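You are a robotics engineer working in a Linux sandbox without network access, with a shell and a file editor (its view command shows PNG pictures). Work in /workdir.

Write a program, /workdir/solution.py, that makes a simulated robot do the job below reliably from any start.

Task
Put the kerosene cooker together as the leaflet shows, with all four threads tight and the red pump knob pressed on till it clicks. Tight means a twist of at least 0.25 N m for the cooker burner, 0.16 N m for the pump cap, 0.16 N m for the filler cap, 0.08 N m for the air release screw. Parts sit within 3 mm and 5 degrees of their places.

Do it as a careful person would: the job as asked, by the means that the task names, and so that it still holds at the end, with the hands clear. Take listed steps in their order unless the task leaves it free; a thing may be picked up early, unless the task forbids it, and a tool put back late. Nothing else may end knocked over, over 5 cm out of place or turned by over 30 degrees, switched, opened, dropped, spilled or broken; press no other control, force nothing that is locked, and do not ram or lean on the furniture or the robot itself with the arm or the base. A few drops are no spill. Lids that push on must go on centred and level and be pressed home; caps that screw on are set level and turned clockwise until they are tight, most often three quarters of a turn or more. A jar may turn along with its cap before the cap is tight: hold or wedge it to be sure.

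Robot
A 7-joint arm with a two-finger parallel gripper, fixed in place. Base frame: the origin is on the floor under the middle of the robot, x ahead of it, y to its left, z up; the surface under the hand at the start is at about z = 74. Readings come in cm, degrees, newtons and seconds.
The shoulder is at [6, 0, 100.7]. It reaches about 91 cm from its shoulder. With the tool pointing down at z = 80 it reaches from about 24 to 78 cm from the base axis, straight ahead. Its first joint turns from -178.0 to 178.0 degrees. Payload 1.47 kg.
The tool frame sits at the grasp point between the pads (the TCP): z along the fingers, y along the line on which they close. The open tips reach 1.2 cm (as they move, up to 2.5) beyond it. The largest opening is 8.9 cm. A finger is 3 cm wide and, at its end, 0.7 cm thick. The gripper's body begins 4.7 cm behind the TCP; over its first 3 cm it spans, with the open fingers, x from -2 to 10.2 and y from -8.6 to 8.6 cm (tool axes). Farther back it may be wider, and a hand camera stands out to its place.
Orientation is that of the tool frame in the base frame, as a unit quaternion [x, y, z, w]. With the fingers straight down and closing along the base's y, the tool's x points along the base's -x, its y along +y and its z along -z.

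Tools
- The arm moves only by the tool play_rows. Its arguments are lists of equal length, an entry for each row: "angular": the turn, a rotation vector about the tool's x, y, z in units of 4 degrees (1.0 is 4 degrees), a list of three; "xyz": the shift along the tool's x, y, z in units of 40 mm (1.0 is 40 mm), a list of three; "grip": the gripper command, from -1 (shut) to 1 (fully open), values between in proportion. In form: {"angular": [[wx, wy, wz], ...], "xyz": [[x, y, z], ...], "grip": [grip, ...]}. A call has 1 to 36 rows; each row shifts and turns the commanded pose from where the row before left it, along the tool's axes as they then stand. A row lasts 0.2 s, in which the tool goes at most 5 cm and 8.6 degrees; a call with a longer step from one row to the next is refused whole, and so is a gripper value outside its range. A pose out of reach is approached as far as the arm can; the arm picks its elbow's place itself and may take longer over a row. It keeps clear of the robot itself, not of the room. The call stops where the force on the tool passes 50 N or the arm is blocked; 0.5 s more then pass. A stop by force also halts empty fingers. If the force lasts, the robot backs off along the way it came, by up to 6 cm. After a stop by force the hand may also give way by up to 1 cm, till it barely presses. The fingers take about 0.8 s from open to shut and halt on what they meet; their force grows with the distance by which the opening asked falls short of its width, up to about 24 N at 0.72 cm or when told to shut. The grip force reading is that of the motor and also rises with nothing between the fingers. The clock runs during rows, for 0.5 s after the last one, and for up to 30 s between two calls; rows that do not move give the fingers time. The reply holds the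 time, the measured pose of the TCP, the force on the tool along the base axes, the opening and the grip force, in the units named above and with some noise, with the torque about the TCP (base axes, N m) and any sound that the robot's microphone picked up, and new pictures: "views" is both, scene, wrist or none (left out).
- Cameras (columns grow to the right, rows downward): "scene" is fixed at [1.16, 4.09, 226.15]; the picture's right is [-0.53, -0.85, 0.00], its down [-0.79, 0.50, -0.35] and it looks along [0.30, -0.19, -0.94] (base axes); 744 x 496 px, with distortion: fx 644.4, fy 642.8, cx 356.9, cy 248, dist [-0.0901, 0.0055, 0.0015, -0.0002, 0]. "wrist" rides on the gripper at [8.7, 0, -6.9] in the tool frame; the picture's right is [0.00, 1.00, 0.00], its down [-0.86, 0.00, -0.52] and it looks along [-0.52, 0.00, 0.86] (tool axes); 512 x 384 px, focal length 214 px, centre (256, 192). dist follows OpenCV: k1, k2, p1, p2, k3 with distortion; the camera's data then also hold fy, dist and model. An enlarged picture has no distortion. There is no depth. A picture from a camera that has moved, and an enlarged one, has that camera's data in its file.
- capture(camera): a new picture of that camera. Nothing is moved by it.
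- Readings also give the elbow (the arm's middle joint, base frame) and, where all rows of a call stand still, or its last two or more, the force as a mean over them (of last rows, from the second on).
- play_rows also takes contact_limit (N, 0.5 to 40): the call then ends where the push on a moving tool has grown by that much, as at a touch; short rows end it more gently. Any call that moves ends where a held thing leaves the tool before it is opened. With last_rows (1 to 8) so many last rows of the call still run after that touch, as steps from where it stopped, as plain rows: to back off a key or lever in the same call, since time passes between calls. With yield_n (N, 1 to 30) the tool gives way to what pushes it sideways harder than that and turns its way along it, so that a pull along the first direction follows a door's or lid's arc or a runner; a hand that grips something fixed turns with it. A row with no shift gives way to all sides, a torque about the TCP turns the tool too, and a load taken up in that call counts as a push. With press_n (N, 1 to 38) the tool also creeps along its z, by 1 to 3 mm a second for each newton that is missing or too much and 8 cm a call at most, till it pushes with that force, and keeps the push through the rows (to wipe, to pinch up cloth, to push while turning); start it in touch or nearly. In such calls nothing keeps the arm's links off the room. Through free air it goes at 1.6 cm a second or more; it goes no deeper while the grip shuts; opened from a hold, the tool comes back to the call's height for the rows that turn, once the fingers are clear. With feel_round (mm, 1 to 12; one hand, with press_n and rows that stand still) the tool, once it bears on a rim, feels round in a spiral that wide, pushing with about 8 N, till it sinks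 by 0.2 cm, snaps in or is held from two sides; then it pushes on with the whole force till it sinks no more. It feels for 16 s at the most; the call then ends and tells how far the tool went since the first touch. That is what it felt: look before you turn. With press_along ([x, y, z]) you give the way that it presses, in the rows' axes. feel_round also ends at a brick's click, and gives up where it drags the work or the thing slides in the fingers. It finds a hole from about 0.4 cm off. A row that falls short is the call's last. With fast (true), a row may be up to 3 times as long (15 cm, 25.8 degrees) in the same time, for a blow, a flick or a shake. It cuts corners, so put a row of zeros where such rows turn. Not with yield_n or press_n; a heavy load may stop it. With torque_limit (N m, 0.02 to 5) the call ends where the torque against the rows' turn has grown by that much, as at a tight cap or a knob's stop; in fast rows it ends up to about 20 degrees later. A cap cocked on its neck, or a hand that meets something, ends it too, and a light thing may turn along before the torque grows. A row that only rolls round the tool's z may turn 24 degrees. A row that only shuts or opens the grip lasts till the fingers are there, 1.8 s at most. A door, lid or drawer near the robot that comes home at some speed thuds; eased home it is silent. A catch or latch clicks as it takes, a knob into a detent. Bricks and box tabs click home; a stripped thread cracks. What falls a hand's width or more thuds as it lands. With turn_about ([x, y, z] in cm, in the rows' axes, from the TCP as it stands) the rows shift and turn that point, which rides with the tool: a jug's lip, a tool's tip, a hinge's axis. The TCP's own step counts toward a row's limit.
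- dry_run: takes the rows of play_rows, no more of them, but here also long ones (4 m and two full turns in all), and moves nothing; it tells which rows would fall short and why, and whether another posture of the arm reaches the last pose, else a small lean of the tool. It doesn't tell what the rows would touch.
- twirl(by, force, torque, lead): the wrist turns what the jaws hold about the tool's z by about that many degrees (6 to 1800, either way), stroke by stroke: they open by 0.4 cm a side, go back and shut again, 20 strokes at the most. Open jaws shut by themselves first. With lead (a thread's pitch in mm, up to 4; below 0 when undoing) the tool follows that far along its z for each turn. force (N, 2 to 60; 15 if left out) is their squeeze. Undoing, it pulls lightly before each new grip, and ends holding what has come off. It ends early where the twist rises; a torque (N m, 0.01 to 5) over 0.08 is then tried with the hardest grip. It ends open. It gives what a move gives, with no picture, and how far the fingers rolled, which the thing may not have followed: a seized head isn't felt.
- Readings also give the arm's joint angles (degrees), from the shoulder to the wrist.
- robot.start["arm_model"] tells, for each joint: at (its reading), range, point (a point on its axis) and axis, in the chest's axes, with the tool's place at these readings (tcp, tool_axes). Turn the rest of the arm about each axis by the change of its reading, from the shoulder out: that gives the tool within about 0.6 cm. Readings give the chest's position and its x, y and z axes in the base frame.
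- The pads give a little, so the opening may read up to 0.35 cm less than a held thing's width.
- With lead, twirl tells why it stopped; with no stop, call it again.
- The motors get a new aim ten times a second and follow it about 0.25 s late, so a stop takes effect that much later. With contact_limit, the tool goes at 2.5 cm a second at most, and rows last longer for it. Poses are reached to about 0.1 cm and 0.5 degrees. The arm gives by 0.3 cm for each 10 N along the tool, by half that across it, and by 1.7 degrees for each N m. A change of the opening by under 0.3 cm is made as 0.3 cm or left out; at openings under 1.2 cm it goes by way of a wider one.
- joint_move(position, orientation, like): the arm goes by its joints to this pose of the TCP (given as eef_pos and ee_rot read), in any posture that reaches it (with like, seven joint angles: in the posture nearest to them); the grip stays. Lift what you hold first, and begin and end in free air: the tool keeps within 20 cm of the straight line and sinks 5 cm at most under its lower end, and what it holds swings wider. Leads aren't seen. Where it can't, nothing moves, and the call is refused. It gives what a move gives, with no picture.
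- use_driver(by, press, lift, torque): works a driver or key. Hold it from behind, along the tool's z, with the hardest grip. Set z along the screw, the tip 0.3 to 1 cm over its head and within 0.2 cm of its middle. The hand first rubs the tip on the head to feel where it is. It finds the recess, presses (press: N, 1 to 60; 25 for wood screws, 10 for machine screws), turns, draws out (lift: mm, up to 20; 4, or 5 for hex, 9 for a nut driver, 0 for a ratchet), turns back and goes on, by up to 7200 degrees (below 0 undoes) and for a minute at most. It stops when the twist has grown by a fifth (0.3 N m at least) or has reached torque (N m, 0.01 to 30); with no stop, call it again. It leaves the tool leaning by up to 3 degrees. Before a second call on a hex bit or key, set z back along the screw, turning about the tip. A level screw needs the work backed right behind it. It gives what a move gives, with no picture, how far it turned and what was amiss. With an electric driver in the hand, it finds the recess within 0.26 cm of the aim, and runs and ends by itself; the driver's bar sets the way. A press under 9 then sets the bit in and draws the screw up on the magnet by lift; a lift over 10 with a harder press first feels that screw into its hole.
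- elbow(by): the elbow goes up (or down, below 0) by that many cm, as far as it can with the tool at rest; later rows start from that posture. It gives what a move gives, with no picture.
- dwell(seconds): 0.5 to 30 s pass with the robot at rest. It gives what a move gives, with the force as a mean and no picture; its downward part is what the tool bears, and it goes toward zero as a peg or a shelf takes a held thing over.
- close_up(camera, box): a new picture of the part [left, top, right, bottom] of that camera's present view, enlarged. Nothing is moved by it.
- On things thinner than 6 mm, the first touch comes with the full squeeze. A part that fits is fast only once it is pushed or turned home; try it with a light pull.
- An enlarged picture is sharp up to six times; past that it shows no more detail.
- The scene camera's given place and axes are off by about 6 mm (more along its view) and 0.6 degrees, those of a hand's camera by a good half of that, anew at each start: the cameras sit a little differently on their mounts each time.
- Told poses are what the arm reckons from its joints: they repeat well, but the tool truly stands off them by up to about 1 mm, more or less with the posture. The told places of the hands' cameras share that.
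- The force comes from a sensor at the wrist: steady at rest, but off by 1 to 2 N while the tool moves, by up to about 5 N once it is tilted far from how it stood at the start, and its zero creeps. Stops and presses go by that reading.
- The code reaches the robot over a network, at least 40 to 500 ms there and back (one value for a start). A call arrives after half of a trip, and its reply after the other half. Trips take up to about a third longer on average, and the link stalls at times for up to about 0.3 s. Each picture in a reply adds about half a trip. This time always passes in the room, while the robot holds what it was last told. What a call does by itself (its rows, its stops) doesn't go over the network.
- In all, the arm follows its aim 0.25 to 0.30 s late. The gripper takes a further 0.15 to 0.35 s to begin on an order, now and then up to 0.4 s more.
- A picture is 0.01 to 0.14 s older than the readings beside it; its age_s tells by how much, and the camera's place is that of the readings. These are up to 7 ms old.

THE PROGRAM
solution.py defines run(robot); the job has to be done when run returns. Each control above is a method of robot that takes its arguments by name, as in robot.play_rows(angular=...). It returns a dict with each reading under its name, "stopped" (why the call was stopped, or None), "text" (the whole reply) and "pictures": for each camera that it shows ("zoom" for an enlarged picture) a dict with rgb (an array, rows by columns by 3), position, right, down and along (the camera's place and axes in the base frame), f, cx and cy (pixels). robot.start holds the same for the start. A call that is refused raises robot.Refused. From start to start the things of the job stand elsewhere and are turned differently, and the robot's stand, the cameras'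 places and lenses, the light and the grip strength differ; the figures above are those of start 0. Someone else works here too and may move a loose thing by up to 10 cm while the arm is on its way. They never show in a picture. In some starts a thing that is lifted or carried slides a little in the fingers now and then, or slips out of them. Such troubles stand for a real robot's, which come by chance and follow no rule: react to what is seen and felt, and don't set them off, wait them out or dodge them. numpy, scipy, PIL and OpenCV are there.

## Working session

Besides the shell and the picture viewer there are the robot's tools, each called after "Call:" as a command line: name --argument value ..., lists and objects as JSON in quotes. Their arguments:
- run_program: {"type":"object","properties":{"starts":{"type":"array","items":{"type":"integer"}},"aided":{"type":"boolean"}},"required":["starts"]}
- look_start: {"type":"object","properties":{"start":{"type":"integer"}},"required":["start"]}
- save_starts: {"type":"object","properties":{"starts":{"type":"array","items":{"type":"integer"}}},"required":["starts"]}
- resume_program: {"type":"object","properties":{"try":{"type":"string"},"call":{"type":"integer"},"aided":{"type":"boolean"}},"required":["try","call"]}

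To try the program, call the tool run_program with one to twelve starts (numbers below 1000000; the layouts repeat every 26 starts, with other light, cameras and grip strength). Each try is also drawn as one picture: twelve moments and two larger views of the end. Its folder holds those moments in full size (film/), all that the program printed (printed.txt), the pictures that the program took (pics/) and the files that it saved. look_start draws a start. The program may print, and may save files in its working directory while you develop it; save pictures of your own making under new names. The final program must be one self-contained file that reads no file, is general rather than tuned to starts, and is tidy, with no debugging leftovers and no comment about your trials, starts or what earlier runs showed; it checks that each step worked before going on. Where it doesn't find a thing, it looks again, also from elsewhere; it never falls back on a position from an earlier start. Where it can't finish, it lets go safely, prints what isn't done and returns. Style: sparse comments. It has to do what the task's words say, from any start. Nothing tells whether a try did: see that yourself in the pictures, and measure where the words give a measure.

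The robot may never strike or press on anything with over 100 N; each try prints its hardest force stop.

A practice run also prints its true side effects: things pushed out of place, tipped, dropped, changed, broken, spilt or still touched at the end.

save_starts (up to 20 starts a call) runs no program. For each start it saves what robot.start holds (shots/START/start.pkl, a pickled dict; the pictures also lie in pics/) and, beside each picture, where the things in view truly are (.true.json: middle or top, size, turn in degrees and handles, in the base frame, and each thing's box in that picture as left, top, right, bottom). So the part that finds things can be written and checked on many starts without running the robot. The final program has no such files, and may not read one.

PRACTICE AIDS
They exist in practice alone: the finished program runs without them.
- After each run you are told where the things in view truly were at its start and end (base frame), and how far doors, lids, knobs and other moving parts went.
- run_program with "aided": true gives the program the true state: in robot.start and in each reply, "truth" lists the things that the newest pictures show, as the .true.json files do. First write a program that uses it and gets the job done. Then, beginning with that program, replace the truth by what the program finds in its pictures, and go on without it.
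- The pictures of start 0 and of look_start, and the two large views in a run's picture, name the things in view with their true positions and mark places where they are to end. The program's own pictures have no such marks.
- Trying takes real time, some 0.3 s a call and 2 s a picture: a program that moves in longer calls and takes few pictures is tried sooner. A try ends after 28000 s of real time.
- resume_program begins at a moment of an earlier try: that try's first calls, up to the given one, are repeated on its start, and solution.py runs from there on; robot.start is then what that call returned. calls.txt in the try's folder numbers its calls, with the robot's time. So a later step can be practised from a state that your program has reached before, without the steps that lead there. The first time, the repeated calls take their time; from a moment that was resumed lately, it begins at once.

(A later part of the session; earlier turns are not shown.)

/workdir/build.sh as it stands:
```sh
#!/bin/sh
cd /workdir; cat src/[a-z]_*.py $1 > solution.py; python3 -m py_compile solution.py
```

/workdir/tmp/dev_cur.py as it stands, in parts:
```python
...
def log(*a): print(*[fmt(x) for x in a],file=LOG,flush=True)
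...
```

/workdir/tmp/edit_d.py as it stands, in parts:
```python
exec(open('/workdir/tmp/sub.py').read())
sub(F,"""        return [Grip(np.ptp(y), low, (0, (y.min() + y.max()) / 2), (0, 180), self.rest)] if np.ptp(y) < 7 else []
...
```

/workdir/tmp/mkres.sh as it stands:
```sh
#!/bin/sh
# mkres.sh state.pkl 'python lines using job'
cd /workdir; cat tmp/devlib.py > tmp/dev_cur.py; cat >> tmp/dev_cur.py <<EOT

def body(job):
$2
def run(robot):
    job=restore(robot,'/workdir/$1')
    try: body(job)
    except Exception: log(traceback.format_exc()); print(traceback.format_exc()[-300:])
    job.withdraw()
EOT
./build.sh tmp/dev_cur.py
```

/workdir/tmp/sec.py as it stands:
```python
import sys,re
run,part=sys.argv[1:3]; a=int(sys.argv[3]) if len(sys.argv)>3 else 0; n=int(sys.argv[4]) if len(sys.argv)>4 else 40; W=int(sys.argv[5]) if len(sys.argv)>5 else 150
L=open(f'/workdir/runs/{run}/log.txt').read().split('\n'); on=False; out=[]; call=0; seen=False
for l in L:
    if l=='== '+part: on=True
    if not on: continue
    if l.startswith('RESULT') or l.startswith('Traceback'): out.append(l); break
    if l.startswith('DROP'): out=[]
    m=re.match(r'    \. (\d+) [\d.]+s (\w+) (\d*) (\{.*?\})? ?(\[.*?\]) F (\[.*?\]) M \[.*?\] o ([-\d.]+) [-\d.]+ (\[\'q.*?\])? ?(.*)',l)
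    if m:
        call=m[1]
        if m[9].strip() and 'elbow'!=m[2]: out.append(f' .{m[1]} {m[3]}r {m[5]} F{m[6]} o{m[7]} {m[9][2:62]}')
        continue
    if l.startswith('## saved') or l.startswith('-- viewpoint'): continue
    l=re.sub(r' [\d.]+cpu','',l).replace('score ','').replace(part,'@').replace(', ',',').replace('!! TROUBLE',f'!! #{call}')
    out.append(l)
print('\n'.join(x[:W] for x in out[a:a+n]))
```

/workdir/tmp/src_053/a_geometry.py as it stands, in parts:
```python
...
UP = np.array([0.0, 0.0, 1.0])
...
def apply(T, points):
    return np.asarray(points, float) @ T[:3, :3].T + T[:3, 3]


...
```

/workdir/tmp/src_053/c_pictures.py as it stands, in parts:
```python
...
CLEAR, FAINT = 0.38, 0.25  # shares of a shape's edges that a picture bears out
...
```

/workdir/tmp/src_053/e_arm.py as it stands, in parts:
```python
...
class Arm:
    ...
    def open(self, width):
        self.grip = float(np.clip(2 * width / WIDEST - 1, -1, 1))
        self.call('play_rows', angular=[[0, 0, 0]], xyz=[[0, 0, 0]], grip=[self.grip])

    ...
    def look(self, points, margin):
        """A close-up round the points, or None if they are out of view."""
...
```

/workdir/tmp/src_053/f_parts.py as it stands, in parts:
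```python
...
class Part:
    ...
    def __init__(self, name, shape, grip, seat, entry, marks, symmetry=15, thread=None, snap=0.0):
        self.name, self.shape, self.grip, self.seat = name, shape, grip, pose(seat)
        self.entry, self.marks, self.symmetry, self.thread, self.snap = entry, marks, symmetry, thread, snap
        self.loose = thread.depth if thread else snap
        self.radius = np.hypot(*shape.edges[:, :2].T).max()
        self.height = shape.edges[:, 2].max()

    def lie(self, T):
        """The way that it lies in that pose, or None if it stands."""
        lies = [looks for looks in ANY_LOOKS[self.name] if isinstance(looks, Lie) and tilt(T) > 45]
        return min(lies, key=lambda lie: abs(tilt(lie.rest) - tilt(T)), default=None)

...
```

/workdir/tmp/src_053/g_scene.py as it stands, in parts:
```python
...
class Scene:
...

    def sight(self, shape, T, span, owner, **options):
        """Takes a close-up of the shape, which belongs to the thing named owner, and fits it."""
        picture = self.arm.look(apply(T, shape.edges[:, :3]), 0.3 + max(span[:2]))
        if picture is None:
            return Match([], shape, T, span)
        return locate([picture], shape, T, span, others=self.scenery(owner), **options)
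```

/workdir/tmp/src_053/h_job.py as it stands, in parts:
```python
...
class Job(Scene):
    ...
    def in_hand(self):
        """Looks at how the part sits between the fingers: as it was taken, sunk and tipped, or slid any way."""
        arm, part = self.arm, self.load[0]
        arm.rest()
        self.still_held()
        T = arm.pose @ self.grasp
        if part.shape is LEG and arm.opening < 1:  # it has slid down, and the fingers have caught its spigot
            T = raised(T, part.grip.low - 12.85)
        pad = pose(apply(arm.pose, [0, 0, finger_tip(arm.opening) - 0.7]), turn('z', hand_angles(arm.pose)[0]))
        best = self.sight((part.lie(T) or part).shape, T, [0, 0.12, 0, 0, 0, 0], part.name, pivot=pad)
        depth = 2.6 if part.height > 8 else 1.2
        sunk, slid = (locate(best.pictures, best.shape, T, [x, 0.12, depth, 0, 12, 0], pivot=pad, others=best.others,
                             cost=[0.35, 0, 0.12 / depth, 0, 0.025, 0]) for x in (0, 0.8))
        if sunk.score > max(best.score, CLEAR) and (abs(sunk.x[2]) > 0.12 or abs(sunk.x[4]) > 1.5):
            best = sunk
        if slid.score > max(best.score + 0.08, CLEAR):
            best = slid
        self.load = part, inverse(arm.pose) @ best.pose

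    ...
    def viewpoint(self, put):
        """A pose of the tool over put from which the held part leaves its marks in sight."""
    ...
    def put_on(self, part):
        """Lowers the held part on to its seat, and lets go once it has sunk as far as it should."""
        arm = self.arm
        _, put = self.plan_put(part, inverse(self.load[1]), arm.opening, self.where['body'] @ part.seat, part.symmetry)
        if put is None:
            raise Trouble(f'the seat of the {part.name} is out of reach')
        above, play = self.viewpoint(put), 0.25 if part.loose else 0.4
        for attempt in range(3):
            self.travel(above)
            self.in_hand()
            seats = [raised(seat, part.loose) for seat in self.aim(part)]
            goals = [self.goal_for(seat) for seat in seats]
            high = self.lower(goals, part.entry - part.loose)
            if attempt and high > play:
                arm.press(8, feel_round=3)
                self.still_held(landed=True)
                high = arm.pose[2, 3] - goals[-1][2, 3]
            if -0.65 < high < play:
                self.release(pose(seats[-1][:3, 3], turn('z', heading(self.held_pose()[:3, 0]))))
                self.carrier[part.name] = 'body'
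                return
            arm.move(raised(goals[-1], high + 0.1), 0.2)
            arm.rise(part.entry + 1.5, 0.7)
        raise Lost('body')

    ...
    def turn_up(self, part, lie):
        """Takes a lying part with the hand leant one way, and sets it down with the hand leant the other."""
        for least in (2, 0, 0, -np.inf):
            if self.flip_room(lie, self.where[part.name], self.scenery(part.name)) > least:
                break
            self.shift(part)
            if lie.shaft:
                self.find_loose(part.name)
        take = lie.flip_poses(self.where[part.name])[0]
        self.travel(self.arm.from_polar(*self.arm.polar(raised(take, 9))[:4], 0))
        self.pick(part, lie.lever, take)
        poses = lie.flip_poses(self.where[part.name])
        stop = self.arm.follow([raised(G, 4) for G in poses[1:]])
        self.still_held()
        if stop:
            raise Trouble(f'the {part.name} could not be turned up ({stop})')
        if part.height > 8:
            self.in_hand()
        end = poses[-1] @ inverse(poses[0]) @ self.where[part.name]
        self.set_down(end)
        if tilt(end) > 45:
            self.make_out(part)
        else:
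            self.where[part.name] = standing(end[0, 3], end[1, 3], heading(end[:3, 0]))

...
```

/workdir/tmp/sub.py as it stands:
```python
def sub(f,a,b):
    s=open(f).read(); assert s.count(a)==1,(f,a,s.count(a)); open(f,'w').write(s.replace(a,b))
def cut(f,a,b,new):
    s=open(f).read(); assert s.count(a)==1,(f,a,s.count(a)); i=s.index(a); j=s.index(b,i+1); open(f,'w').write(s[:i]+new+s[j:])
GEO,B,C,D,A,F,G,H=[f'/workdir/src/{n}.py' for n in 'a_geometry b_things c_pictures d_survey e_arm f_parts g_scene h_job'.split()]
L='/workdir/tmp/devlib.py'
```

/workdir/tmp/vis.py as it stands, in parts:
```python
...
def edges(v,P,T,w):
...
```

View /workdir/runs/053_start154/film.png

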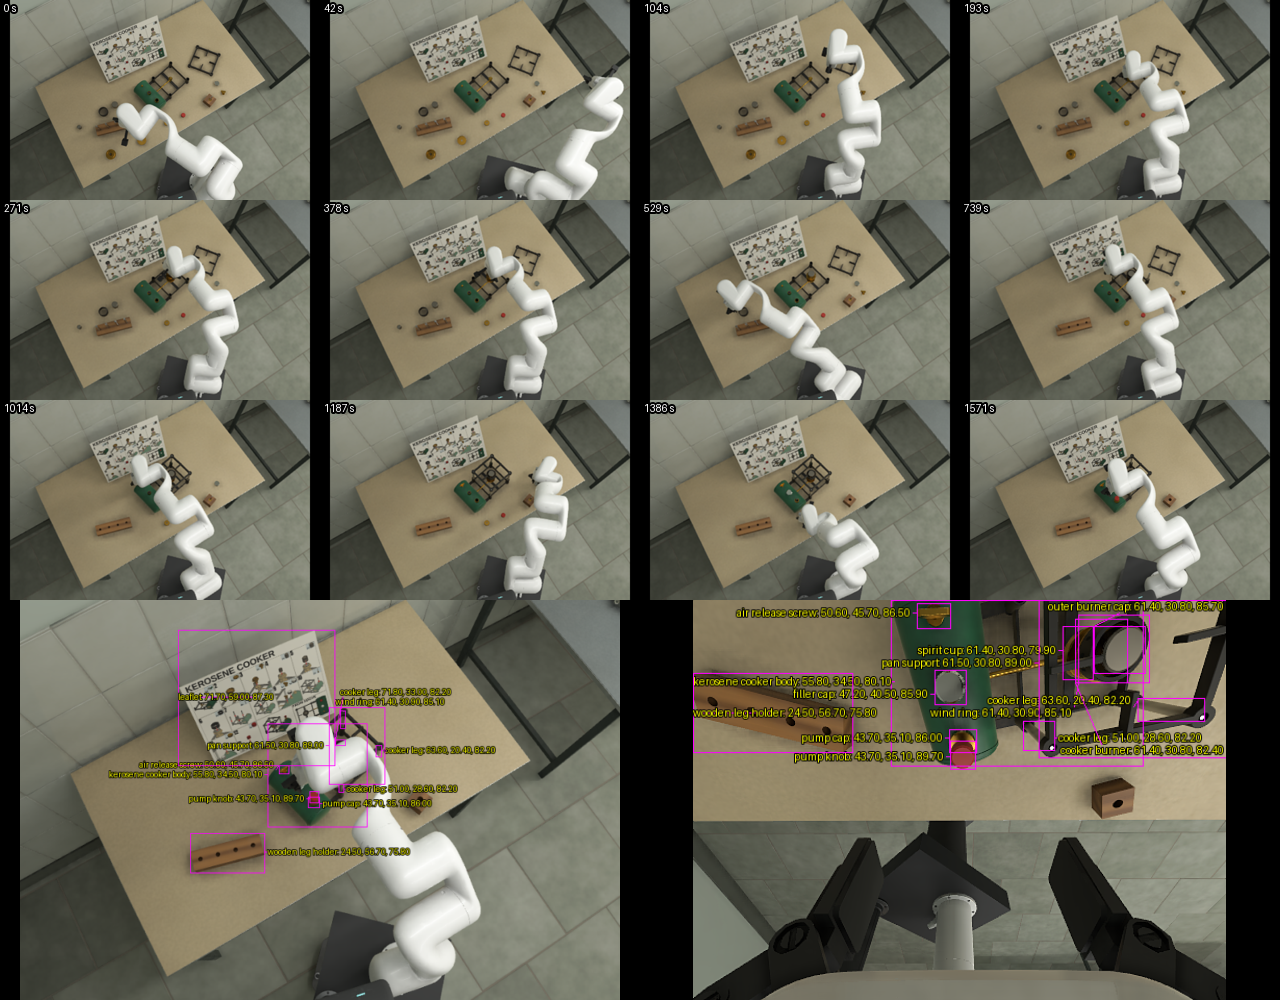

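```bash
cd /workdir && python3 tmp/sec.py 053_start155 'leg 3' 0 30 190; python3 tmp/mont.py tmp/m.png 4 380 runs/053_start149/f059_0* runs/053_start149/f060_0* runs/053_start149/f068_0* runs/053_start149/f072_0*; cat src/c_pictures.py
```

```text
== @
-- plan @ ((0,0),[85.0,67.0,87.0,5.0,-0.0,-0.0])
  fit 50 leg 1 0.74 n 93 x [0.0,0.0] at [11.53,66.95,74.6]
  fit 51 leg 1 0.71 n 93 x [0.02,-0.03] at [11.55,66.93,74.6]
  fit 52 leg 1 0.26 n 110 x [-0.02] at [36.97,33.15,83.54]
  fit 53 leg 1 0.35 n 101 x [-0.03,-1.96,-1.92] at [37.25,33.39,81.59]
  fit 54 leg 1 0.35 n 101 x [0.0,-0.03,-1.96,-2.01] at [37.27,33.4,81.59]
  fit 55 socket 1 0.51 n 55 x [-0.01,0.05] at [36.98,33.19,74.0]
 .309 36r [37.1, 33.22, 89.94] F[-0.8, -0.3, 0.5] o1.21 stopped in row 22: the force on the tool chang']
  fit 56 leg 1 0.23 n 110 x [-0.02] at [37.01,33.2,83.64]
  fit 57 leg 1 0.38 n 101 x [-0.04,-1.97,-2.44] at [37.36,33.5,81.69]
  fit 58 leg 1 0.37 n 101 x [-0.02,-0.04,-1.99,-2.53] at [37.36,33.5,81.67]
  fit 59 socket 1 0.48 n 55 x [0.01,0.0] at [36.99,33.19,74.0]
 .318 36r [37.07, 33.26, 89.92] F[-0.7, -0.3, 0.5] o1.21 stopped in row 22: the force on the tool chang']
 .319 10r [37.17, 33.45, 89.74] F[-1.93, -0.84, 7.32] o1.21 the tool went since the first touch: [0.09, 0.19, -0.16]']
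  fit 60 leg 1 0.22 n 110 x [-0.03] at [37.02,33.25,83.7]
  fit 61 leg 1 0.4 n 103 x [-0.04,-1.75,-1.6] at [37.26,33.45,81.95]
  fit 62 leg 1 0.39 n 103 x [-0.07,-0.04,-1.82,-1.63] at [37.21,33.41,81.89]
  fit 63 socket 1 0.72 n 44 x [-0.01,-0.01] at [36.98,33.18,74.0]
 .328 36r [37.04, 33.27, 93.74] F[-0.9, -0.2, 0.4] o1.21 stopped in row 8: the force on the tool change']
 .329 10r [37.17, 33.6, 93.49] F[-0.56, 0.0, 7.35] o1.16 the tool went since the first touch: [0.11, 0.29, -0.23]']
!! #331 the body is not where it was
-- note 348 missing [] {'body': [26.4,33.8,42,0]}
  fit 64 leg 1 0.26 n 102 x [-0.04] at [36.81,33.02,85.46]
  fit 65 leg 1 0.48 n 100 x [-0.06,-1.43,0.61] at [36.73,32.93,84.03]
  fit 66 leg 1 0.46 n 100 x [-0.15,-0.06,-1.57,0.03] at [36.71,32.9,83.88]
  fit 67 socket 1 0.76 n 55 x [0.02,-0.03] at [36.99,33.2,74.0]
 .356 36r [37.07, 33.23, 89.55] F[-0.8, -0.6, 0.7] o1.16 stopped in row 34: the force on the tool chang']
  fit 68 leg 1 0.65 n 89 x [-0.03,-0.05] at [36.97,33.15,75.2]
== leg 4


# ---------------------------------------------------------------- pictures

CLEAR, FAINT = 0.38, 0.25  # shares of a shape's edges that a picture bears out


class Picture:
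    """A pinhole picture. mount corrects the told camera; hand is what of the robot may be in the way."""

    def __init__(self, data, mount=np.zeros(6), hand=Shape()):
        self.rgb, self.f = data['rgb'], data['f']
        self.centre = np.array([data['cx'], data['cy']]) - 0.5
        axes = np.array([data['right'], data['down'], data['along']]).T
        self.told = pose(data['position'], Rotation.from_matrix(axes).as_matrix())
        self.camera = self.told @ twist(mount)
        self.hand = hand
        self.tone = np.sqrt(self.rgb.astype(np.float32) + 4)
        self.fields = {}

    @property
    def eye(self):
        return self.camera[:3, 3]

    def project(self, points):
        q = (points - self.eye) @ self.camera[:3, :3]
        return self.f * q[..., :2] / np.maximum(q[..., 2:], 0.1) + self.centre

    def scale(self, point):
        """Pixels to a centimetre at that point."""
        return self.f / np.linalg.norm(point - self.eye)

    def frames(self, points, margin=3):
        uv = self.project(points)
        return ((uv >= margin) & (uv <= np.array(self.rgb.shape[1::-1]) - 1 - margin)).all(-1)

    def outline(self, shape, T, others=Shape()):
        """The shape's edge samples, in its own frame, that this picture shows."""
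        edges = shape.outline(apply(inverse(T), self.eye))
        edges = edges[self.frames(apply(T, edges[:, :3]))]
        points = apply(T, edges[:, :3])
        return edges[~(self.hand.hides(points, self.eye, True) | others.hides(points, self.eye))]

    def normals(self, points, tangents):
        t = unit(self.project(points + 0.01 * tangents) - self.project(points))
        return np.stack([t[..., 1], -t[..., 0]], -1)

    def field(self, shrink):
        """Edge directions as doubled angles, of length near 1 on any clear edge."""
        if shrink not in self.fields:
            small = cv2.resize(self.tone, None, fx=1 / shrink, fy=1 / shrink, interpolation=cv2.INTER_AREA)
            small = cv2.GaussianBlur(small, (0, 0), 0.9 if shrink == 1 else 0.6)
            gx, gy = cv2.Sobel(small, -1, 1, 0) / 8, cv2.Sobel(small, -1, 0, 1) / 8
            power = (gx * gx + gy * gy).sum(2)
            power += max(0.1 ** 2, 3 * np.percentile(power, 40)) + 0.15 * cv2.dilate(power, np.ones((3, 3)))
            self.fields[shrink] = np.dstack([(gx * gx - gy * gy).sum(2) / power, 2 * (gx * gy).sum(2) / power])
        return self.fields[shrink]

    def agreement(self, points, tangents, shifts, grain):
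        """For each shift of the samples, the sum of how well they run along edges."""
        shrink = int(2 ** np.clip(np.round(np.log2(grain * self.scale(points.mean(0)))), 0, 4))
        n = self.normals(points, tangents)
        wanted = np.c_[n[:, 0] ** 2 - n[:, 1] ** 2, 2 * n[:, 0] * n[:, 1]].astype(np.float32)
        R = self.camera[:3, :3]
        q = ((points - self.eye) @ R).astype(np.float32) + (shifts @ R).astype(np.float32)[:, None]
        uv = q[..., :2] * (np.float32(self.f / shrink) / q[..., 2:])
        uv += ((self.centre + 0.5) / shrink - 0.5).astype(np.float32)
        return np.einsum('mnk,nk->m', cv2.remap(self.field(shrink), uv, None, cv2.INTER_LINEAR), wanted)

    def edges_near(self, points, tangents, reach):
        """The strongest edge across each sample: its pixel, the normal there, and a weight."""
        scale = self.scale(points.mean(0))
        reach = max(1.5, reach * scale)
        uv, n = self.project(points), self.normals(points, tangents)
        offsets = np.arange(-reach - 1.5, reach + 1.6, 0.5)
        across = (uv[:, None] + offsets[:, None] * n[:, None]).astype(np.float32)
        smooth = cv2.GaussianBlur(self.tone, (0, 0), max(0.8, 0.012 * scale))
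        profile = cv2.remap(smooth, across, None, cv2.INTER_LINEAR, borderMode=cv2.BORDER_REPLICATE)
        slope = np.linalg.norm(profile[:, 2:] - profile[:, :-2], axis=2)
        a, b, c, offsets = slope[:, :-2], slope[:, 1:-1], slope[:, 2:], offsets[2:-2]
        peaks = np.where((b > a) & (b >= c), b * np.exp(-(offsets / reach) ** 2), 0)
        best = np.arange(len(uv)), peaks.argmax(1)
        found = offsets[best[1]] + 0.25 * (a[best] - c[best]) / np.minimum(a[best] - 2 * b[best] + c[best], -1e-6)
        return uv + found[:, None] * n, n / scale, np.clip(peaks[best] / 0.25 - 0.2, 0, 1)

    def shaft_end(self, T):
        """For a grey shaft that runs along T's z and ends near its origin: where it ends, and the width of its last
        centimetre as a share of the shaft's. None if there is no such end."""
        x, z = np.meshgrid(np.arange(-1, 1.01, 0.05), np.arange(-3.5, 2, 0.05))
        uv = self.project(apply(T, np.dstack([x, 0 * x, z]))).astype(np.float32)
        strip = np.log(cv2.remap(cv2.GaussianBlur(self.tone, (0, 0), 1.5), uv, None, cv2.INTER_LINEAR, None, 1))
        grey = strip[..., 2] - strip[..., 0]
        grey -= np.median(grey[:, [0, -1]])
        width = 0.05 * (grey > max(0.5 * np.percentile(grey[:30], 85), 0.03)).sum(1)
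        end = 30 + np.argmax(width[30:] < 0.3)
        if end > 45 and 0.5 < (shaft := width[end - 45:end - 30].mean()) < 1.4:
            return z[end - 1, 0], width[end - 20:end - 5].mean() / shaft
        return None


class Match:
    """Fits a shape to pictures. It may shift and turn by span, along and about the axes of pivot; each cm and
    degree of that takes cost off its score."""

    def __init__(self, pictures, shape, T, span, pivot=None, others=Shape(), cost=np.zeros(6)):
        self.pictures, self.shape, self.others, self.cost = pictures, shape, others, np.array(cost)
        self.pivot = pose(T[:3, 3]) if pivot is None else pivot
        self.rest = inverse(self.pivot) @ T
        self.span = np.array(span, float)
        self.x = np.zeros(6)
        self.score = 0.0

    def placed(self, x):
        return self.pivot @ twist(x) @ self.rest

    @property
    def pose(self):
        return self.placed(self.x)

    @property
    def clear(self):
        """Whether the pictures bear it out; less is asked of a fit right where it was expected."""
        return self.score > (FAINT if np.hypot(*self.x[:2]) < 0.25 else CLEAR)

    @property
    def count(self):
        return sum(len(edges) for _, edges in self.sights(self.x))

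    def sights(self, x):
        sights = [(p, p.outline(self.shape, self.placed(x), self.others)) for p in self.pictures]
        return [(p, edges) for p, edges in sights if len(edges) >= 8]

    def rate(self, sights, x, shifts, grain):
        T = self.placed(x)
        total = np.zeros(len(shifts))
        for p, edges in sights:
            total += p.agreement(apply(T, edges[:, :3]), edges[:, 3:] @ T[:3, :3].T,
                                 shifts @ self.pivot[:3, :3].T, grain)
        price = np.abs(x[:3] + shifts) @ self.cost[:3] + np.abs(x[3:]) @ self.cost[3:]
        return total / max(20, sum(len(edges) for _, edges in sights)) - price

    def search(self, grain=0.04, fine=0.03):
        """Coarse to fine over the whole span, following up the few best places."""
        lever = np.sqrt((apply(self.rest, self.shape.edges[:, :3]) ** 2).sum(1).mean())
        steps = np.r_[1, 1, 1, np.full(3, np.degrees(1 / lever))]
        while np.prod(2 * np.ceil(self.span / steps / grain) + 1) > 40000:
            grain *= 1.2
        starts, counts = [self.x], np.ceil(self.span / steps / grain)
        while True:
            axes = [np.arange(-n, n + 1) * s * grain for n, s in zip(counts, steps)]
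            shifts = np.array(list(itertools.product(*axes[:3])))
            found = []
            for start in starts:
                sights, seen_at = self.sights(start), start
                for angles in itertools.product(*axes[3:]):
                    x = start + np.r_[0, 0, 0, angles]
                    if np.abs(x - seen_at).max() > 20:
                        sights, seen_at = self.sights(x), x
                    scores = np.concatenate([self.rate(sights, x, part, grain)
                                             for part in np.array_split(shifts, 1 + len(shifts) // 4000)])
                    found += [(scores[i], x + np.r_[shifts[i], 0, 0, 0]) for i in np.argsort(-scores)[:40]]
            found.sort(key=lambda f: -f[0])
            starts = []
            for _, x in found[:400]:
                if len(starts) < 6 and all(np.abs((x - s) / steps).max() > 2.1 * grain for s in starts):
                    starts.append(x)
            if grain <= fine:
                self.score, self.x = found[0]
                return self
            grain, counts = grain / 2, np.where(self.span > 0, [2, 2, 2, 1, 1, 1], 0)

    def refine(self, mount=None, reaches=(0.08, 0.05, 0.035)):
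        """Least squares on the edges; with mount, the camera's seat is fitted too and returned."""
        free = self.span > 0
        count = free.sum()

        def spread(v):
            x = self.x.copy()
            x[free] = v[:count]
            if mount is not None:
                for p in self.pictures:
                    p.camera = p.told @ twist(v[count:])
            return x

        v = np.r_[self.x[free], [] if mount is None else mount]
        loose = np.r_[self.span[free], [] if mount is None else np.ones(6)]
        for reach in reaches:
            T = self.pose
            pairs = [(p, e[:, :3], *p.edges_near(apply(T, e[:, :3]), e[:, 3:] @ T[:3, :3].T, reach))
                     for p, e in self.sights(self.x)]

            def misfit(v):
                T = self.placed(spread(v))
                return np.concatenate([((p.project(apply(T, e)) - uv) * n).sum(1) * w for p, e, uv, n, w in pairs]
                                      + [0.02 * v / loose])

            v = least_squares(misfit, v, loss='cauchy', f_scale=0.4 * reach, x_scale=loose, max_nfev=15).x
            self.x = spread(v)
        self.score = self.rate(self.sights(self.x), self.x, np.zeros((1, 3)), 0.03)[0]
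        return self if mount is None else v[count:]


def locate(pictures, shape, T, span, **options):
    return Match(pictures, shape, T, span, **options).search().refine()


def calibrate(pictures, body):
    """The hand camera's true seat and the body's pose, from close-ups of the body's fittings."""
    pairs = []
    for p, (shape, spot) in pictures:
        match = Match([p], shape, body @ pose([spot[0], spot[1], 0]), [2.2, 2.2, 0, 0, 0, 0]).search()
        if match.score > 0.4:
            pairs.append((p, spot, p.project(apply(match.pose, [0, 0, spot[2]]))))

    def misfit(v):
        T = body @ twist([v[0], v[1], 0, 0, 0, v[2]])
        errors = []
        for p, spot, uv in pairs:
            p.camera = p.told @ twist(v[3:])
            errors += list((p.project(apply(T, spot)) - uv) / p.scale(apply(T, spot)))
        return np.r_[errors, 0.05 * v[3:]]

    v = least_squares(misfit, np.zeros(9), loss='soft_l1', f_scale=0.1).x
    v = least_squares(misfit, v, loss='cauchy', f_scale=0.05).x
    good = np.hypot(*misfit(v)[:-6].reshape(-1, 2).T) < 0.2
    if good.sum() < 8:
        raise Trouble('the fittings of the body were not made out')
    match = Match([p for (p, _, _), ok in zip(pairs, good) if ok], BODY, body @ twist([v[0], v[1], 0, 0, 0, v[2]]),
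                  [1, 1, 0, 0, 0, 3])
    mount = match.refine(v[3:], (0.12, 0.08, 0.05, 0.035))
    return mount, match.pose
```

View /workdir/tmp/m.png

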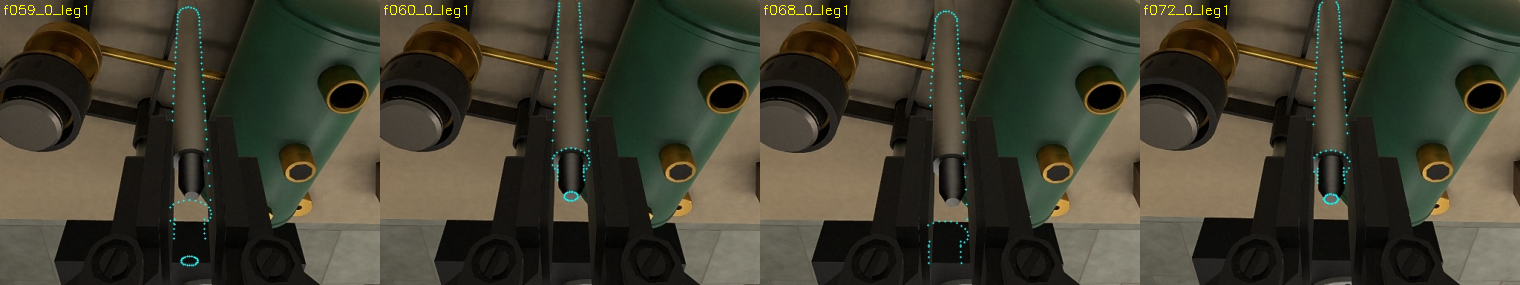

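```bash
cd /workdir && cat > tmp/t61.py <<'EOF'
import re,glob,sys
rx=re.compile(r"  fit (\d+) (.+?) score ([-\d.]+) n (\d+) x (\[.*?\]) at")
n=0
for f in sorted(glob.glob('runs/0[2-5]*/log.txt')):
    L=open(f).read().split('\n'); F=[(i,rx.match(l)) for i,l in enumerate(L)]; F=[(i,m) for i,m in F if m]
    for (i,a),(j,b),(k,c) in zip(F,F[1:],F[2:]):
        xa,xb,xc=[eval(m.group(5)) for m in (a,b,c)]
        if (len(xa),len(xb),len(xc))!=(1,3,4): continue
        n+=1
        sa,sb,sc=[float(m.group(3)) for m in (a,b,c)]
        name=a.group(2); depth=2.6 if name.startswith(('leg','plunger')) else 1.2
        raw=sb+abs(xb[1])*.12/depth+abs(xb[2])*.025
        moved=abs(xb[1])>.12 or abs(xb[2])>1.5
        if moved and sb>sa and sb<=.38 or (sa<.3 and '@' not in name):
            nxt=[l for l in L[k:k+14] if 'contact_limit\': 5' in l][:1]
            print(f.split('/')[1],a.group(1),name,sa,sb,xb,'raw %.2f'%raw,'OLD' if moved and sb>max(sa,.38) else 'NEW' if moved and sb>sa and raw>.38 else '-')
print(n)
EOF
python3 tmp/t61.py
```

```text
020_start112 14 burner 0.15 0.59 [-0.04, -0.3, -0.11] raw 0.62 OLD
020_start120 66 pan support 0.27 0.55 [0.01, -0.09, 4.76] raw 0.68 OLD
020_start120 114 knob 0.08 0.51 [-0.03, 0.39, -0.52] raw 0.56 OLD
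026_start3 9 spirit cup 0.26 0.39 [-0.09, -0.03, 4.76] raw 0.51 OLD
031_start8 63 filler cap 0.23 0.6 [-0.06, -0.13, 0.14] raw 0.62 OLD
033_start124 60 leg 1 0.23 0.36 [0.09, 0.05, -0.43] raw 0.37 -
033_start126 35 inner cap 0.2 0.46 [-0.0, 0.2, -0.1] raw 0.48 OLD
044_start1 96 inner cap 0.22 0.17 [-0.02, 0.03, -0.58] raw 0.19 -
044_start12 72 leg 1 0.22 0.14 [-0.09, 0.43, -1.51] raw 0.20 -
044_start13 191 leg 1 0.3 0.31 [0.03, 0.35, 4.07] raw 0.43 NEW
044_start14 349 plunger@ 0.29 0.34 [-0.01, -0.17, -0.48] raw 0.36 -
044_start14 363 plunger@ 0.25 0.27 [-0.07, -0.21, -1.2] raw 0.31 -
044_start14 378 plunger@ 0.26 0.29 [0.04, -0.25, -2.42] raw 0.36 -
044_start15 99 leg 1 0.24 0.4 [-0.0, -0.11, -1.77] raw 0.45 OLD
044_start15 169 leg 1 0.34 0.36 [-0.01, -0.16, -1.27] raw 0.40 NEW
044_start17 21 burner@ 0.2 0.38 [0.03, -0.07, 9.22] raw 0.62 NEW
044_start17 77 air screw 0.24 0.53 [0.04, 0.12, 0.89] raw 0.56 -
044_start17 109 leg 1 0.28 0.3 [-0.04, -0.54, 1.31] raw 0.36 -
044_start17 149 leg 1 0.25 0.32 [-0.03, -0.4, 0.37] raw 0.35 -
045_start14 5 leg 1 0.14 0.17 [-0.1, 0.04, -3.02] raw 0.25 -
045_start3 23 leg 1 0.31 0.33 [0.13, -0.58, 0.74] raw 0.38 -
046_start131 32 wind ring 0.23 0.49 [-0.01, 0.11, -0.81] raw 0.52 -
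046_start131 46 leg 1 0.3 0.34 [-0.03, -0.22, -0.35] raw 0.36 -
046_start131 58 leg 1 0.34 0.36 [0.03, 0.52, -0.32] raw 0.39 NEW
046_start131 70 leg 1 0.29 0.29 [-0.04, 0.13, -0.68] raw 0.31 -
047_start145 91 air screw 0.22 0.57 [0.06, -0.14, -1.07] raw 0.61 OLD
050_start144 7 burner@ -0.09 -0.06 [0.05, -0.29, 0.05] raw -0.03 -
051_start32 4 leg 1 0.25 0.19 [0.07, -0.2, 3.15] raw 0.28 -
051_start32 39 leg 1 0.16 0.1 [-0.11, 1.16, -4.46] raw 0.27 -
051_start50 5 leg 1 0.3 0.38 [0.03, 0.56, 0.38] raw 0.42 NEW
051_start50 22 leg 1 0.21 0.51 [0.22, -0.11, 1.37] raw 0.55 -
053_start149 10 burner 0.13 0.55 [0.01, -0.57, 0.39] raw 0.62 OLD
053_start149 59 leg 1 0.2 0.34 [-0.03, -1.9, -0.28] raw 0.43 NEW
053_start149 63 leg 1 0.23 0.32 [-0.05, -1.91, -0.67] raw 0.42 NEW
053_start149 67 leg 1 0.19 0.25 [0.13, 0.62, -0.26] raw 0.29 -
053_start149 71 leg 1 0.2 0.4 [-0.03, -1.72, 1.6] raw 0.52 OLD
053_start150 32 wind ring 0.22 0.53 [-0.04, -0.33, 0.3] raw 0.57 OLD
053_start155 52 leg 1 0.26 0.35 [-0.03, -1.96, -1.92] raw 0.49 NEW
053_start155 56 leg 1 0.23 0.38 [-0.04, -1.97, -2.44] raw 0.53 NEW
053_start155 60 leg 1 0.22 0.4 [-0.04, -1.75, -1.6] raw 0.52 OLD
053_start155 64 leg 1 0.26 0.48 [-0.06, -1.43, 0.61] raw 0.56 OLD
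1031
```

```bash
cd /workdir && cat > tmp/edit_e.py <<'EOF'
exec(open('/workdir/tmp/sub.py').read())
sub(G,'''    def sight(self, shape, T, span, owner, **options):
        """Takes a close-up of the shape, which belongs to the thing named owner, and fits it."""
        picture = self.arm.look(apply(T, shape.edges[:, :3]), 0.3 + max(span[:2]))
''','''    def sight(self, shape, T, span, owner, below=0.0, **options):
        """Takes a close-up of the shape and so much below it, and fits it. It belongs to the thing named owner."""
        points = apply(T, shape.edges[:, :3])
        picture = self.arm.look([points, points - below * UP], 0.3 + max(span[:2]))
''')
sub(H,'''        best = self.sight((part.lie(T) or part).shape, T, [0, 0.12, 0, 0, 0, 0], part.name, pivot=pad)
        depth = 2.6 if part.height > 8 else 1.2
''','''        depth, below = (2.6, 2.6) if part.long else (1.2, 0)
        best = self.sight((part.lie(T) or part).shape, T, [0, 0.12, 0, 0, 0, 0], part.name, below, pivot=pad)
''')
sub(H,'''        if sunk.score > max(best.score, CLEAR) and (abs(sunk.x[2]) > 0.12 or abs(sunk.x[4]) > 1.5):
''','''        needed = np.clip(CLEAR, best.score, max(best.score, FAINT) + 0.08)
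        if sunk.score > needed and (abs(sunk.x[2]) > 0.12 or abs(sunk.x[4]) > 1.5):
''')
sub(H,'''        above, play = self.viewpoint(put), 0.25 if part.loose else 0.4
''','''        above, play = self.viewpoint(put), 0.25 if part.loose else 2.8 if part.long else 0.4
''')
sub(H,'''        if part.height > 8:
            self.in_hand()
''','''        if part.long:
            self.in_hand()
''')
sub(F,'''        self.height = shape.edges[:, 2].max()
''','''        self.height = shape.edges[:, 2].max()
        self.long = self.height > 8
''')
EOF
python3 tmp/edit_e.py; grep -n '## saved' runs/053_start149/log.txt | sed -n 8,11p;  grep -n '## saved' runs/053_start155/log.txt | sed -n 7,10p; awk '/^== leg 4/{f=1} f{print; if(++n>22) exit}' runs/053_start149/log.txt | cut -c1-150
```

```text
285:## saved done leg 2 292
318:## saved done leg 3 319
372:## saved trouble 362
396:## saved done leg 4 393
252:## saved done leg 1 265
283:## saved done leg 2 290
335:## saved trouble 331
357:## saved done leg 3 360
== leg 4
-- plan leg 4 ((0, 0), [46.0, 65.0, 87.0, 2.0, 0.0, -0.0]) 0.1cpu
    . 320 684.6s rows 1  [43.25, 7.67, 94.08] F [-0.21, -0.05, -0.2] M [-0.02, -0.06, -0.01] o 2.76 0.0  
    . 321 689.4s rows 19  [51.56, 47.05, 94.21] F [-0.3, -0.2, -0.7] M [0.01, -0.08, 0.0] o 2.76 0.0 ['q', 35, 42, 19, 64, -13, 77, 5] 
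    . 322 690.9s dwell   [51.54, 47.02, 94.23] F [-0.25, -0.15, -0.42] M [0.0, -0.06, 0.0] o 2.76 0.1  
  fit 57 leg 1 score 0.76 n 93 x [0.08, 0.06] at [51.58, 47.09, 74.6]
    . 324 693.9s rows 5 {'contact_limit': 8} [51.65, 47.02, 92.21] F [-0.6, -0.4, -0.2] M [0.05, -0.13, 0.0] o 2.76 0.0  
    . 325 695.4s dwell   [51.62, 47.08, 92.19] F [-0.58, -0.31, -0.35] M [0.04, -0.12, 0.0] o 2.76 0.1  
  fit 58 leg 1 score 0.7 n 93 x [0.02, 0.01] at [51.61, 47.1, 74.6]
    . 327 700.5s rows 16 {'contact_limit': 6} [51.61, 47.07, 87.39] F [-1.1, -0.2, -0.4] M [0.01, -0.17, 0.0] o 2.76 0.2  
    . 328 702.3s rows 1  [51.62, 47.05, 87.42] F [-0.87, -0.21, -0.32] M [0.01, -0.16, 0.01] o 1.21 28.3  
    . 329 704.3s rows 5  [51.61, 47.1, 92.48] F [-0.3, -0.5, -0.8] M [0.06, -0.08, 0.0] o 1.21 28.4  
-- viewpoint [4.4, 51.9, 96.5, -3.1, -0.1, -0.0] 0.2cpu
    . 330 709.5s rows 19  [57.78, 4.0, 96.55] F [-0.4, -0.1, -1.2] M [0.01, -0.1, 0.01] o 1.21 27.7 ['q', 2, 10, 3, 105, 0, 65, 4] 
    . 331 710.9s dwell   [57.81, 4.04, 96.56] F [-0.66, -0.27, -1.04] M [0.02, -0.11, 0.0] o 1.21 28.4  
  fit 59 leg 1 score 0.2 n 106 x [0.02] at [57.83, 4.1, 83.74]
  fit 60 leg 1 score 0.34 n 103 x [-0.03, -1.9, -0.28] at [57.89, 4.05, 81.84]
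  fit 61 leg 1 score 0.29 n 105 x [-0.09, -0.04, -1.98, -0.26] at [57.8, 4.04, 81.76]
  fit 62 socket 1 score 0.57 n 55 x [0.02, -0.0] at [57.85, 4.03, 74.0]
    . 334 716.6s rows 8 {'contact_limit': 8} [57.85, 3.92, 92.68] F [-0.4, -0.3, -0.6] M [0.04, -0.08, 0.0] o 1.21 27.6  
    . 335 718.2s dwell   [57.85, 3.92, 92.64] F [-0.62, -0.56, -0.69] M [0.09, -0.12, 0.0] o 1.21 27.8  
    . 336 723.6s rows 36 {'contact_limit': 5} [57.88, 3.92, 89.91] F [-0.5, 0.0, -0.2] M [0.03, -0.1, 0.0] o 1.21 27.6  ['stopped in row 22: the force
    . 337 724.8s rows 1  [57.74, 3.9, 90.01] F [0.0, -0.1, -1.5] M [0.08, -0.15, 0.0] o 1.21 28.1  
```

```bash
cd /workdir && ./tmp/mkres.sh runs/053_start149/s0319.pkl "    job.do(PART['leg 4'])"
```

```text
(no output)
```

Call:
resume_program --try "053_start149" --call 319

```text
start 149: the program ran to its end; ended at 736 s after 24 calls; force stops 0; side effects: none; picture: runs/054_start149/film.png
truly, at the start (base frame, cm): kerosene cooker body middle [50.7, 6.5, 80.1], turned -104.0 degrees; spirit cup middle [37.0, 31.8, 74.7], turned 80.0 degrees; inner burner cap middle [36.8, 47.2, 75.2], turned 78.0 degrees; outer burner cap middle [30.8, 1.5, 75.6], turned -27.0 degrees; wind ring middle [32.4, 20.5, 75.3], turned -98.0 degrees; cooker leg middle [51.6, 47.0, 81.6], turned -88.0 degrees; cooker leg middle [51.8, 41.8, 81.6], turned -88.0 degrees; cooker leg middle [52.1, 36.4, 81.6], turned -88.0 degrees; cooker leg middle [52.3, 31.1, 81.6], turned -88.0 degrees; pan support middle [53.9, -34.8, 75.0], turned -6.0 degrees; pump plunger middle [34.1, -20.5, 79.5], turned -74.0 degrees; cooker burner middle [74.2, 33.8, 76.9], turned 32.0 degrees; pump cap middle [30.1, -9.2, 74.7], turned -132.0 degrees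; pump knob middle [33.2, -36.1, 75.0], turned -66.0 degrees; filler cap middle [52.8, -18.0, 74.8], turned -8.0 degrees; air release screw middle [46.7, -19.1, 74.7], turned -137.0 degrees
truly, at the end (base frame, cm): kerosene cooker body middle [50.7, 6.6, 80.1], turned -104.0 degrees; spirit cup middle [52.4, 13.1, 79.9], turned 51.0 degrees; outer burner cap middle [52.3, 13.1, 85.7], turned -41.0 degrees; wind ring middle [52.3, 13.1, 85.1], turned -127.0 degrees; cooker leg middle [57.8, 4.0, 82.2], turned -123.0 degrees; cooker leg middle [43.3, 7.7, 82.2], turned -119.0 degrees; cooker leg middle [61.4, 18.6, 82.2], turned -104.0 degrees; cooker leg middle [46.9, 22.2, 82.2], turned -89.0 degrees; pan support middle [53.9, -34.8, 75.0], turned -6.0 degrees; pump plunger middle [34.1, -20.5, 79.5], turned -74.0 degrees; cooker burner middle [52.4, 13.1, 82.4], turned -1.0 degrees; pump cap middle [30.1, -9.2, 74.7], turned -132.0 degrees; pump knob middle [33.2, -36.1, 75.0], turned -66.0 degrees; filler cap middle [52.8, -18.0, 74.8], turned -8.0 degrees; air release screw middle [46.7, -19.1, 74.7], turned -137.0 degrees; leaflet middle [83.7, -7.3, 87.3], turned -93.0 degrees
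```

```bash
cd /workdir && grep -v '^    \.' runs/054_start149/log.txt | cut -c1-150; grep "contact_limit': 5" runs/054_start149/log.txt | cut -c1-150; ./tmp/mkres.sh runs/053_start155/s0290.pkl "    job.do(PART['leg 3'])"
```

```text
== leg 4
-- plan leg 4 ((0, 0), [46.0, 65.0, 87.0, 2.0, 0.0, -0.0]) 0.2cpu
  fit 1 leg 1 score 0.75 n 93 x [0.08, 0.04] at [51.58, 47.07, 74.6]
  fit 2 leg 1 score 0.69 n 93 x [0.01, 0.02] at [51.59, 47.09, 74.6]
-- viewpoint [4.5, 51.9, 96.6, -3.4, -0.0, -0.0] 0.2cpu
  fit 3 leg 1 score 0.28 n 106 x [-0.04] at [57.81, 4.07, 83.67]
  fit 4 leg 1 score 0.35 n 107 x [0.01, -2.06, 0.26] at [57.76, 4.12, 81.61]
  fit 5 leg 1 score 0.34 n 108 x [-0.06, 0.01, -2.12, 0.08] at [57.74, 4.12, 81.55]
  fit 6 socket 1 score 0.53 n 55 x [0.02, 0.01] at [57.85, 4.05, 74.0]
  fit 7 leg 1 score 0.65 n 89 x [-0.01, -0.02] at [57.84, 4.03, 75.2]
## saved done leg 4 340
== END None
## saved trouble 340
    . 336 723.4s rows 36 {'contact_limit': 5} [57.83, 4.05, 90.11] F [-0.6, -0.5, -0.2] M [0.07, -0.13, 0.01] o 1.15 27.6  ['stopped in row 21: the fo
```

Call:
resume_program --try "053_start155" --call 290

```text
start 155: the program ran to its end; ended at 568 s after 28 calls; force stops 0; side effects: none; picture: runs/055_start155/film.png
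truly, at the start (base frame, cm): kerosene cooker body middle [31.5, 38.3, 80.1], turned 42.0 degrees; spirit cup middle [-2.7, 60.2, 74.7], turned 173.0 degrees; inner burner cap middle [8.4, 60.7, 75.2], turned 120.0 degrees; outer burner cap middle [20.7, 77.0, 75.6], turned -103.0 degrees; wind ring middle [33.2, 64.4, 75.3], turned -19.0 degrees; cooker leg middle [7.8, 70.7, 81.6], turned -45.0 degrees; cooker leg middle [11.5, 67.0, 81.6], turned -45.0 degrees; cooker leg middle [15.3, 63.1, 81.6], turned -45.0 degrees; cooker leg middle [19.1, 59.4, 81.6], turned -45.0 degrees; pan support middle [67.3, 17.8, 75.0], turned 14.0 degrees; pump plunger middle [43.6, 17.4, 79.5], turned -45.0 degrees; cooker burner middle [16.7, 49.7, 76.9], turned -116.0 degrees; pump cap middle [48.1, 11.0, 74.7], turned 134.0 degrees; pump knob middle [48.2, 33.6, 75.0], turned -152.0 degrees; filler cap middle [57.7, -0.8, 74.8], turned 10.0 degrees; air release screw middle [37.6, 22.0, 74.7], turned 71.0 degrees
truly, at the end (base frame, cm): kerosene cooker body middle [31.4, 38.3, 80.1], turned 42.0 degrees; spirit cup middle [26.4, 33.8, 79.9], turned 125.0 degrees; outer burner cap middle [26.5, 33.8, 85.7], turned -120.0 degrees; wind ring middle [26.4, 33.8, 85.1], turned -21.0 degrees; cooker leg middle [7.8, 70.7, 81.6], turned -45.0 degrees; cooker leg middle [37.0, 33.2, 82.2], turned -104.0 degrees; cooker leg middle [15.8, 34.3, 82.2], turned -48.0 degrees; cooker leg middle [25.9, 23.2, 82.2], turned -63.0 degrees; pan support middle [67.3, 17.8, 75.0], turned 14.0 degrees; pump plunger middle [43.6, 17.4, 79.5], turned -45.0 degrees; cooker burner middle [26.4, 33.8, 82.4], turned 177.0 degrees; pump cap middle [48.1, 11.0, 74.7], turned 134.0 degrees; pump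 knob middle [48.2, 33.6, 75.0], turned -152.0 degrees; filler cap middle [57.7, -0.8, 74.8], turned 10.0 degrees; air release screw middle [37.6, 22.0, 74.7], turned 71.0 degrees; wooden plunger holder middle [43.6, 17.4, 76.0], turned -45.0 degrees
```

```bash
cd /workdir && grep -v '^    \.' runs/055_start155/log.txt | cut -c1-150; grep "contact_limit': 5" runs/055_start155/log.txt | cut -c1-150
```

```text
== leg 3
-- plan leg 3 ((0, 0), [85.0, 67.0, 87.0, 5.0, -0.0, -0.0]) 0.2cpu
  fit 1 leg 1 score 0.74 n 93 x [0.02, -0.0] at [11.55, 66.95, 74.6]
  fit 2 leg 1 score 0.71 n 93 x [-0.01, 0.0] at [11.54, 66.95, 74.6]
-- viewpoint [46.9, 45.4, 96.4, -4.8, -0.0, -0.0] 0.2cpu
  fit 3 leg 1 score 0.23 n 102 x [0.01] at [36.85, 33.14, 83.69]
  fit 4 leg 1 score 0.5 n 108 x [0.01, -1.85, 0.14] at [36.84, 33.12, 81.84]
  fit 5 leg 1 score 0.47 n 108 x [-0.12, 0.01, -1.97, -0.25] at [36.8, 33.09, 81.72]
  fit 6 socket 1 score 0.72 n 47 x [-0.03, 0.04] at [36.96, 33.18, 74.0]
  fit 7 leg 1 score 0.65 n 89 x [0.07, -0.01] at [37.03, 33.17, 75.2]
## saved done leg 3 315
== END None
## saved trouble 315
    . 311 558.4s rows 36 {'contact_limit': 5} [37.0, 33.13, 89.79] F [-0.4, 0.3, 0.6] M [0.05, -0.15, 0.0] o 1.16 27.4  ['stopped in row 34: the force
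```

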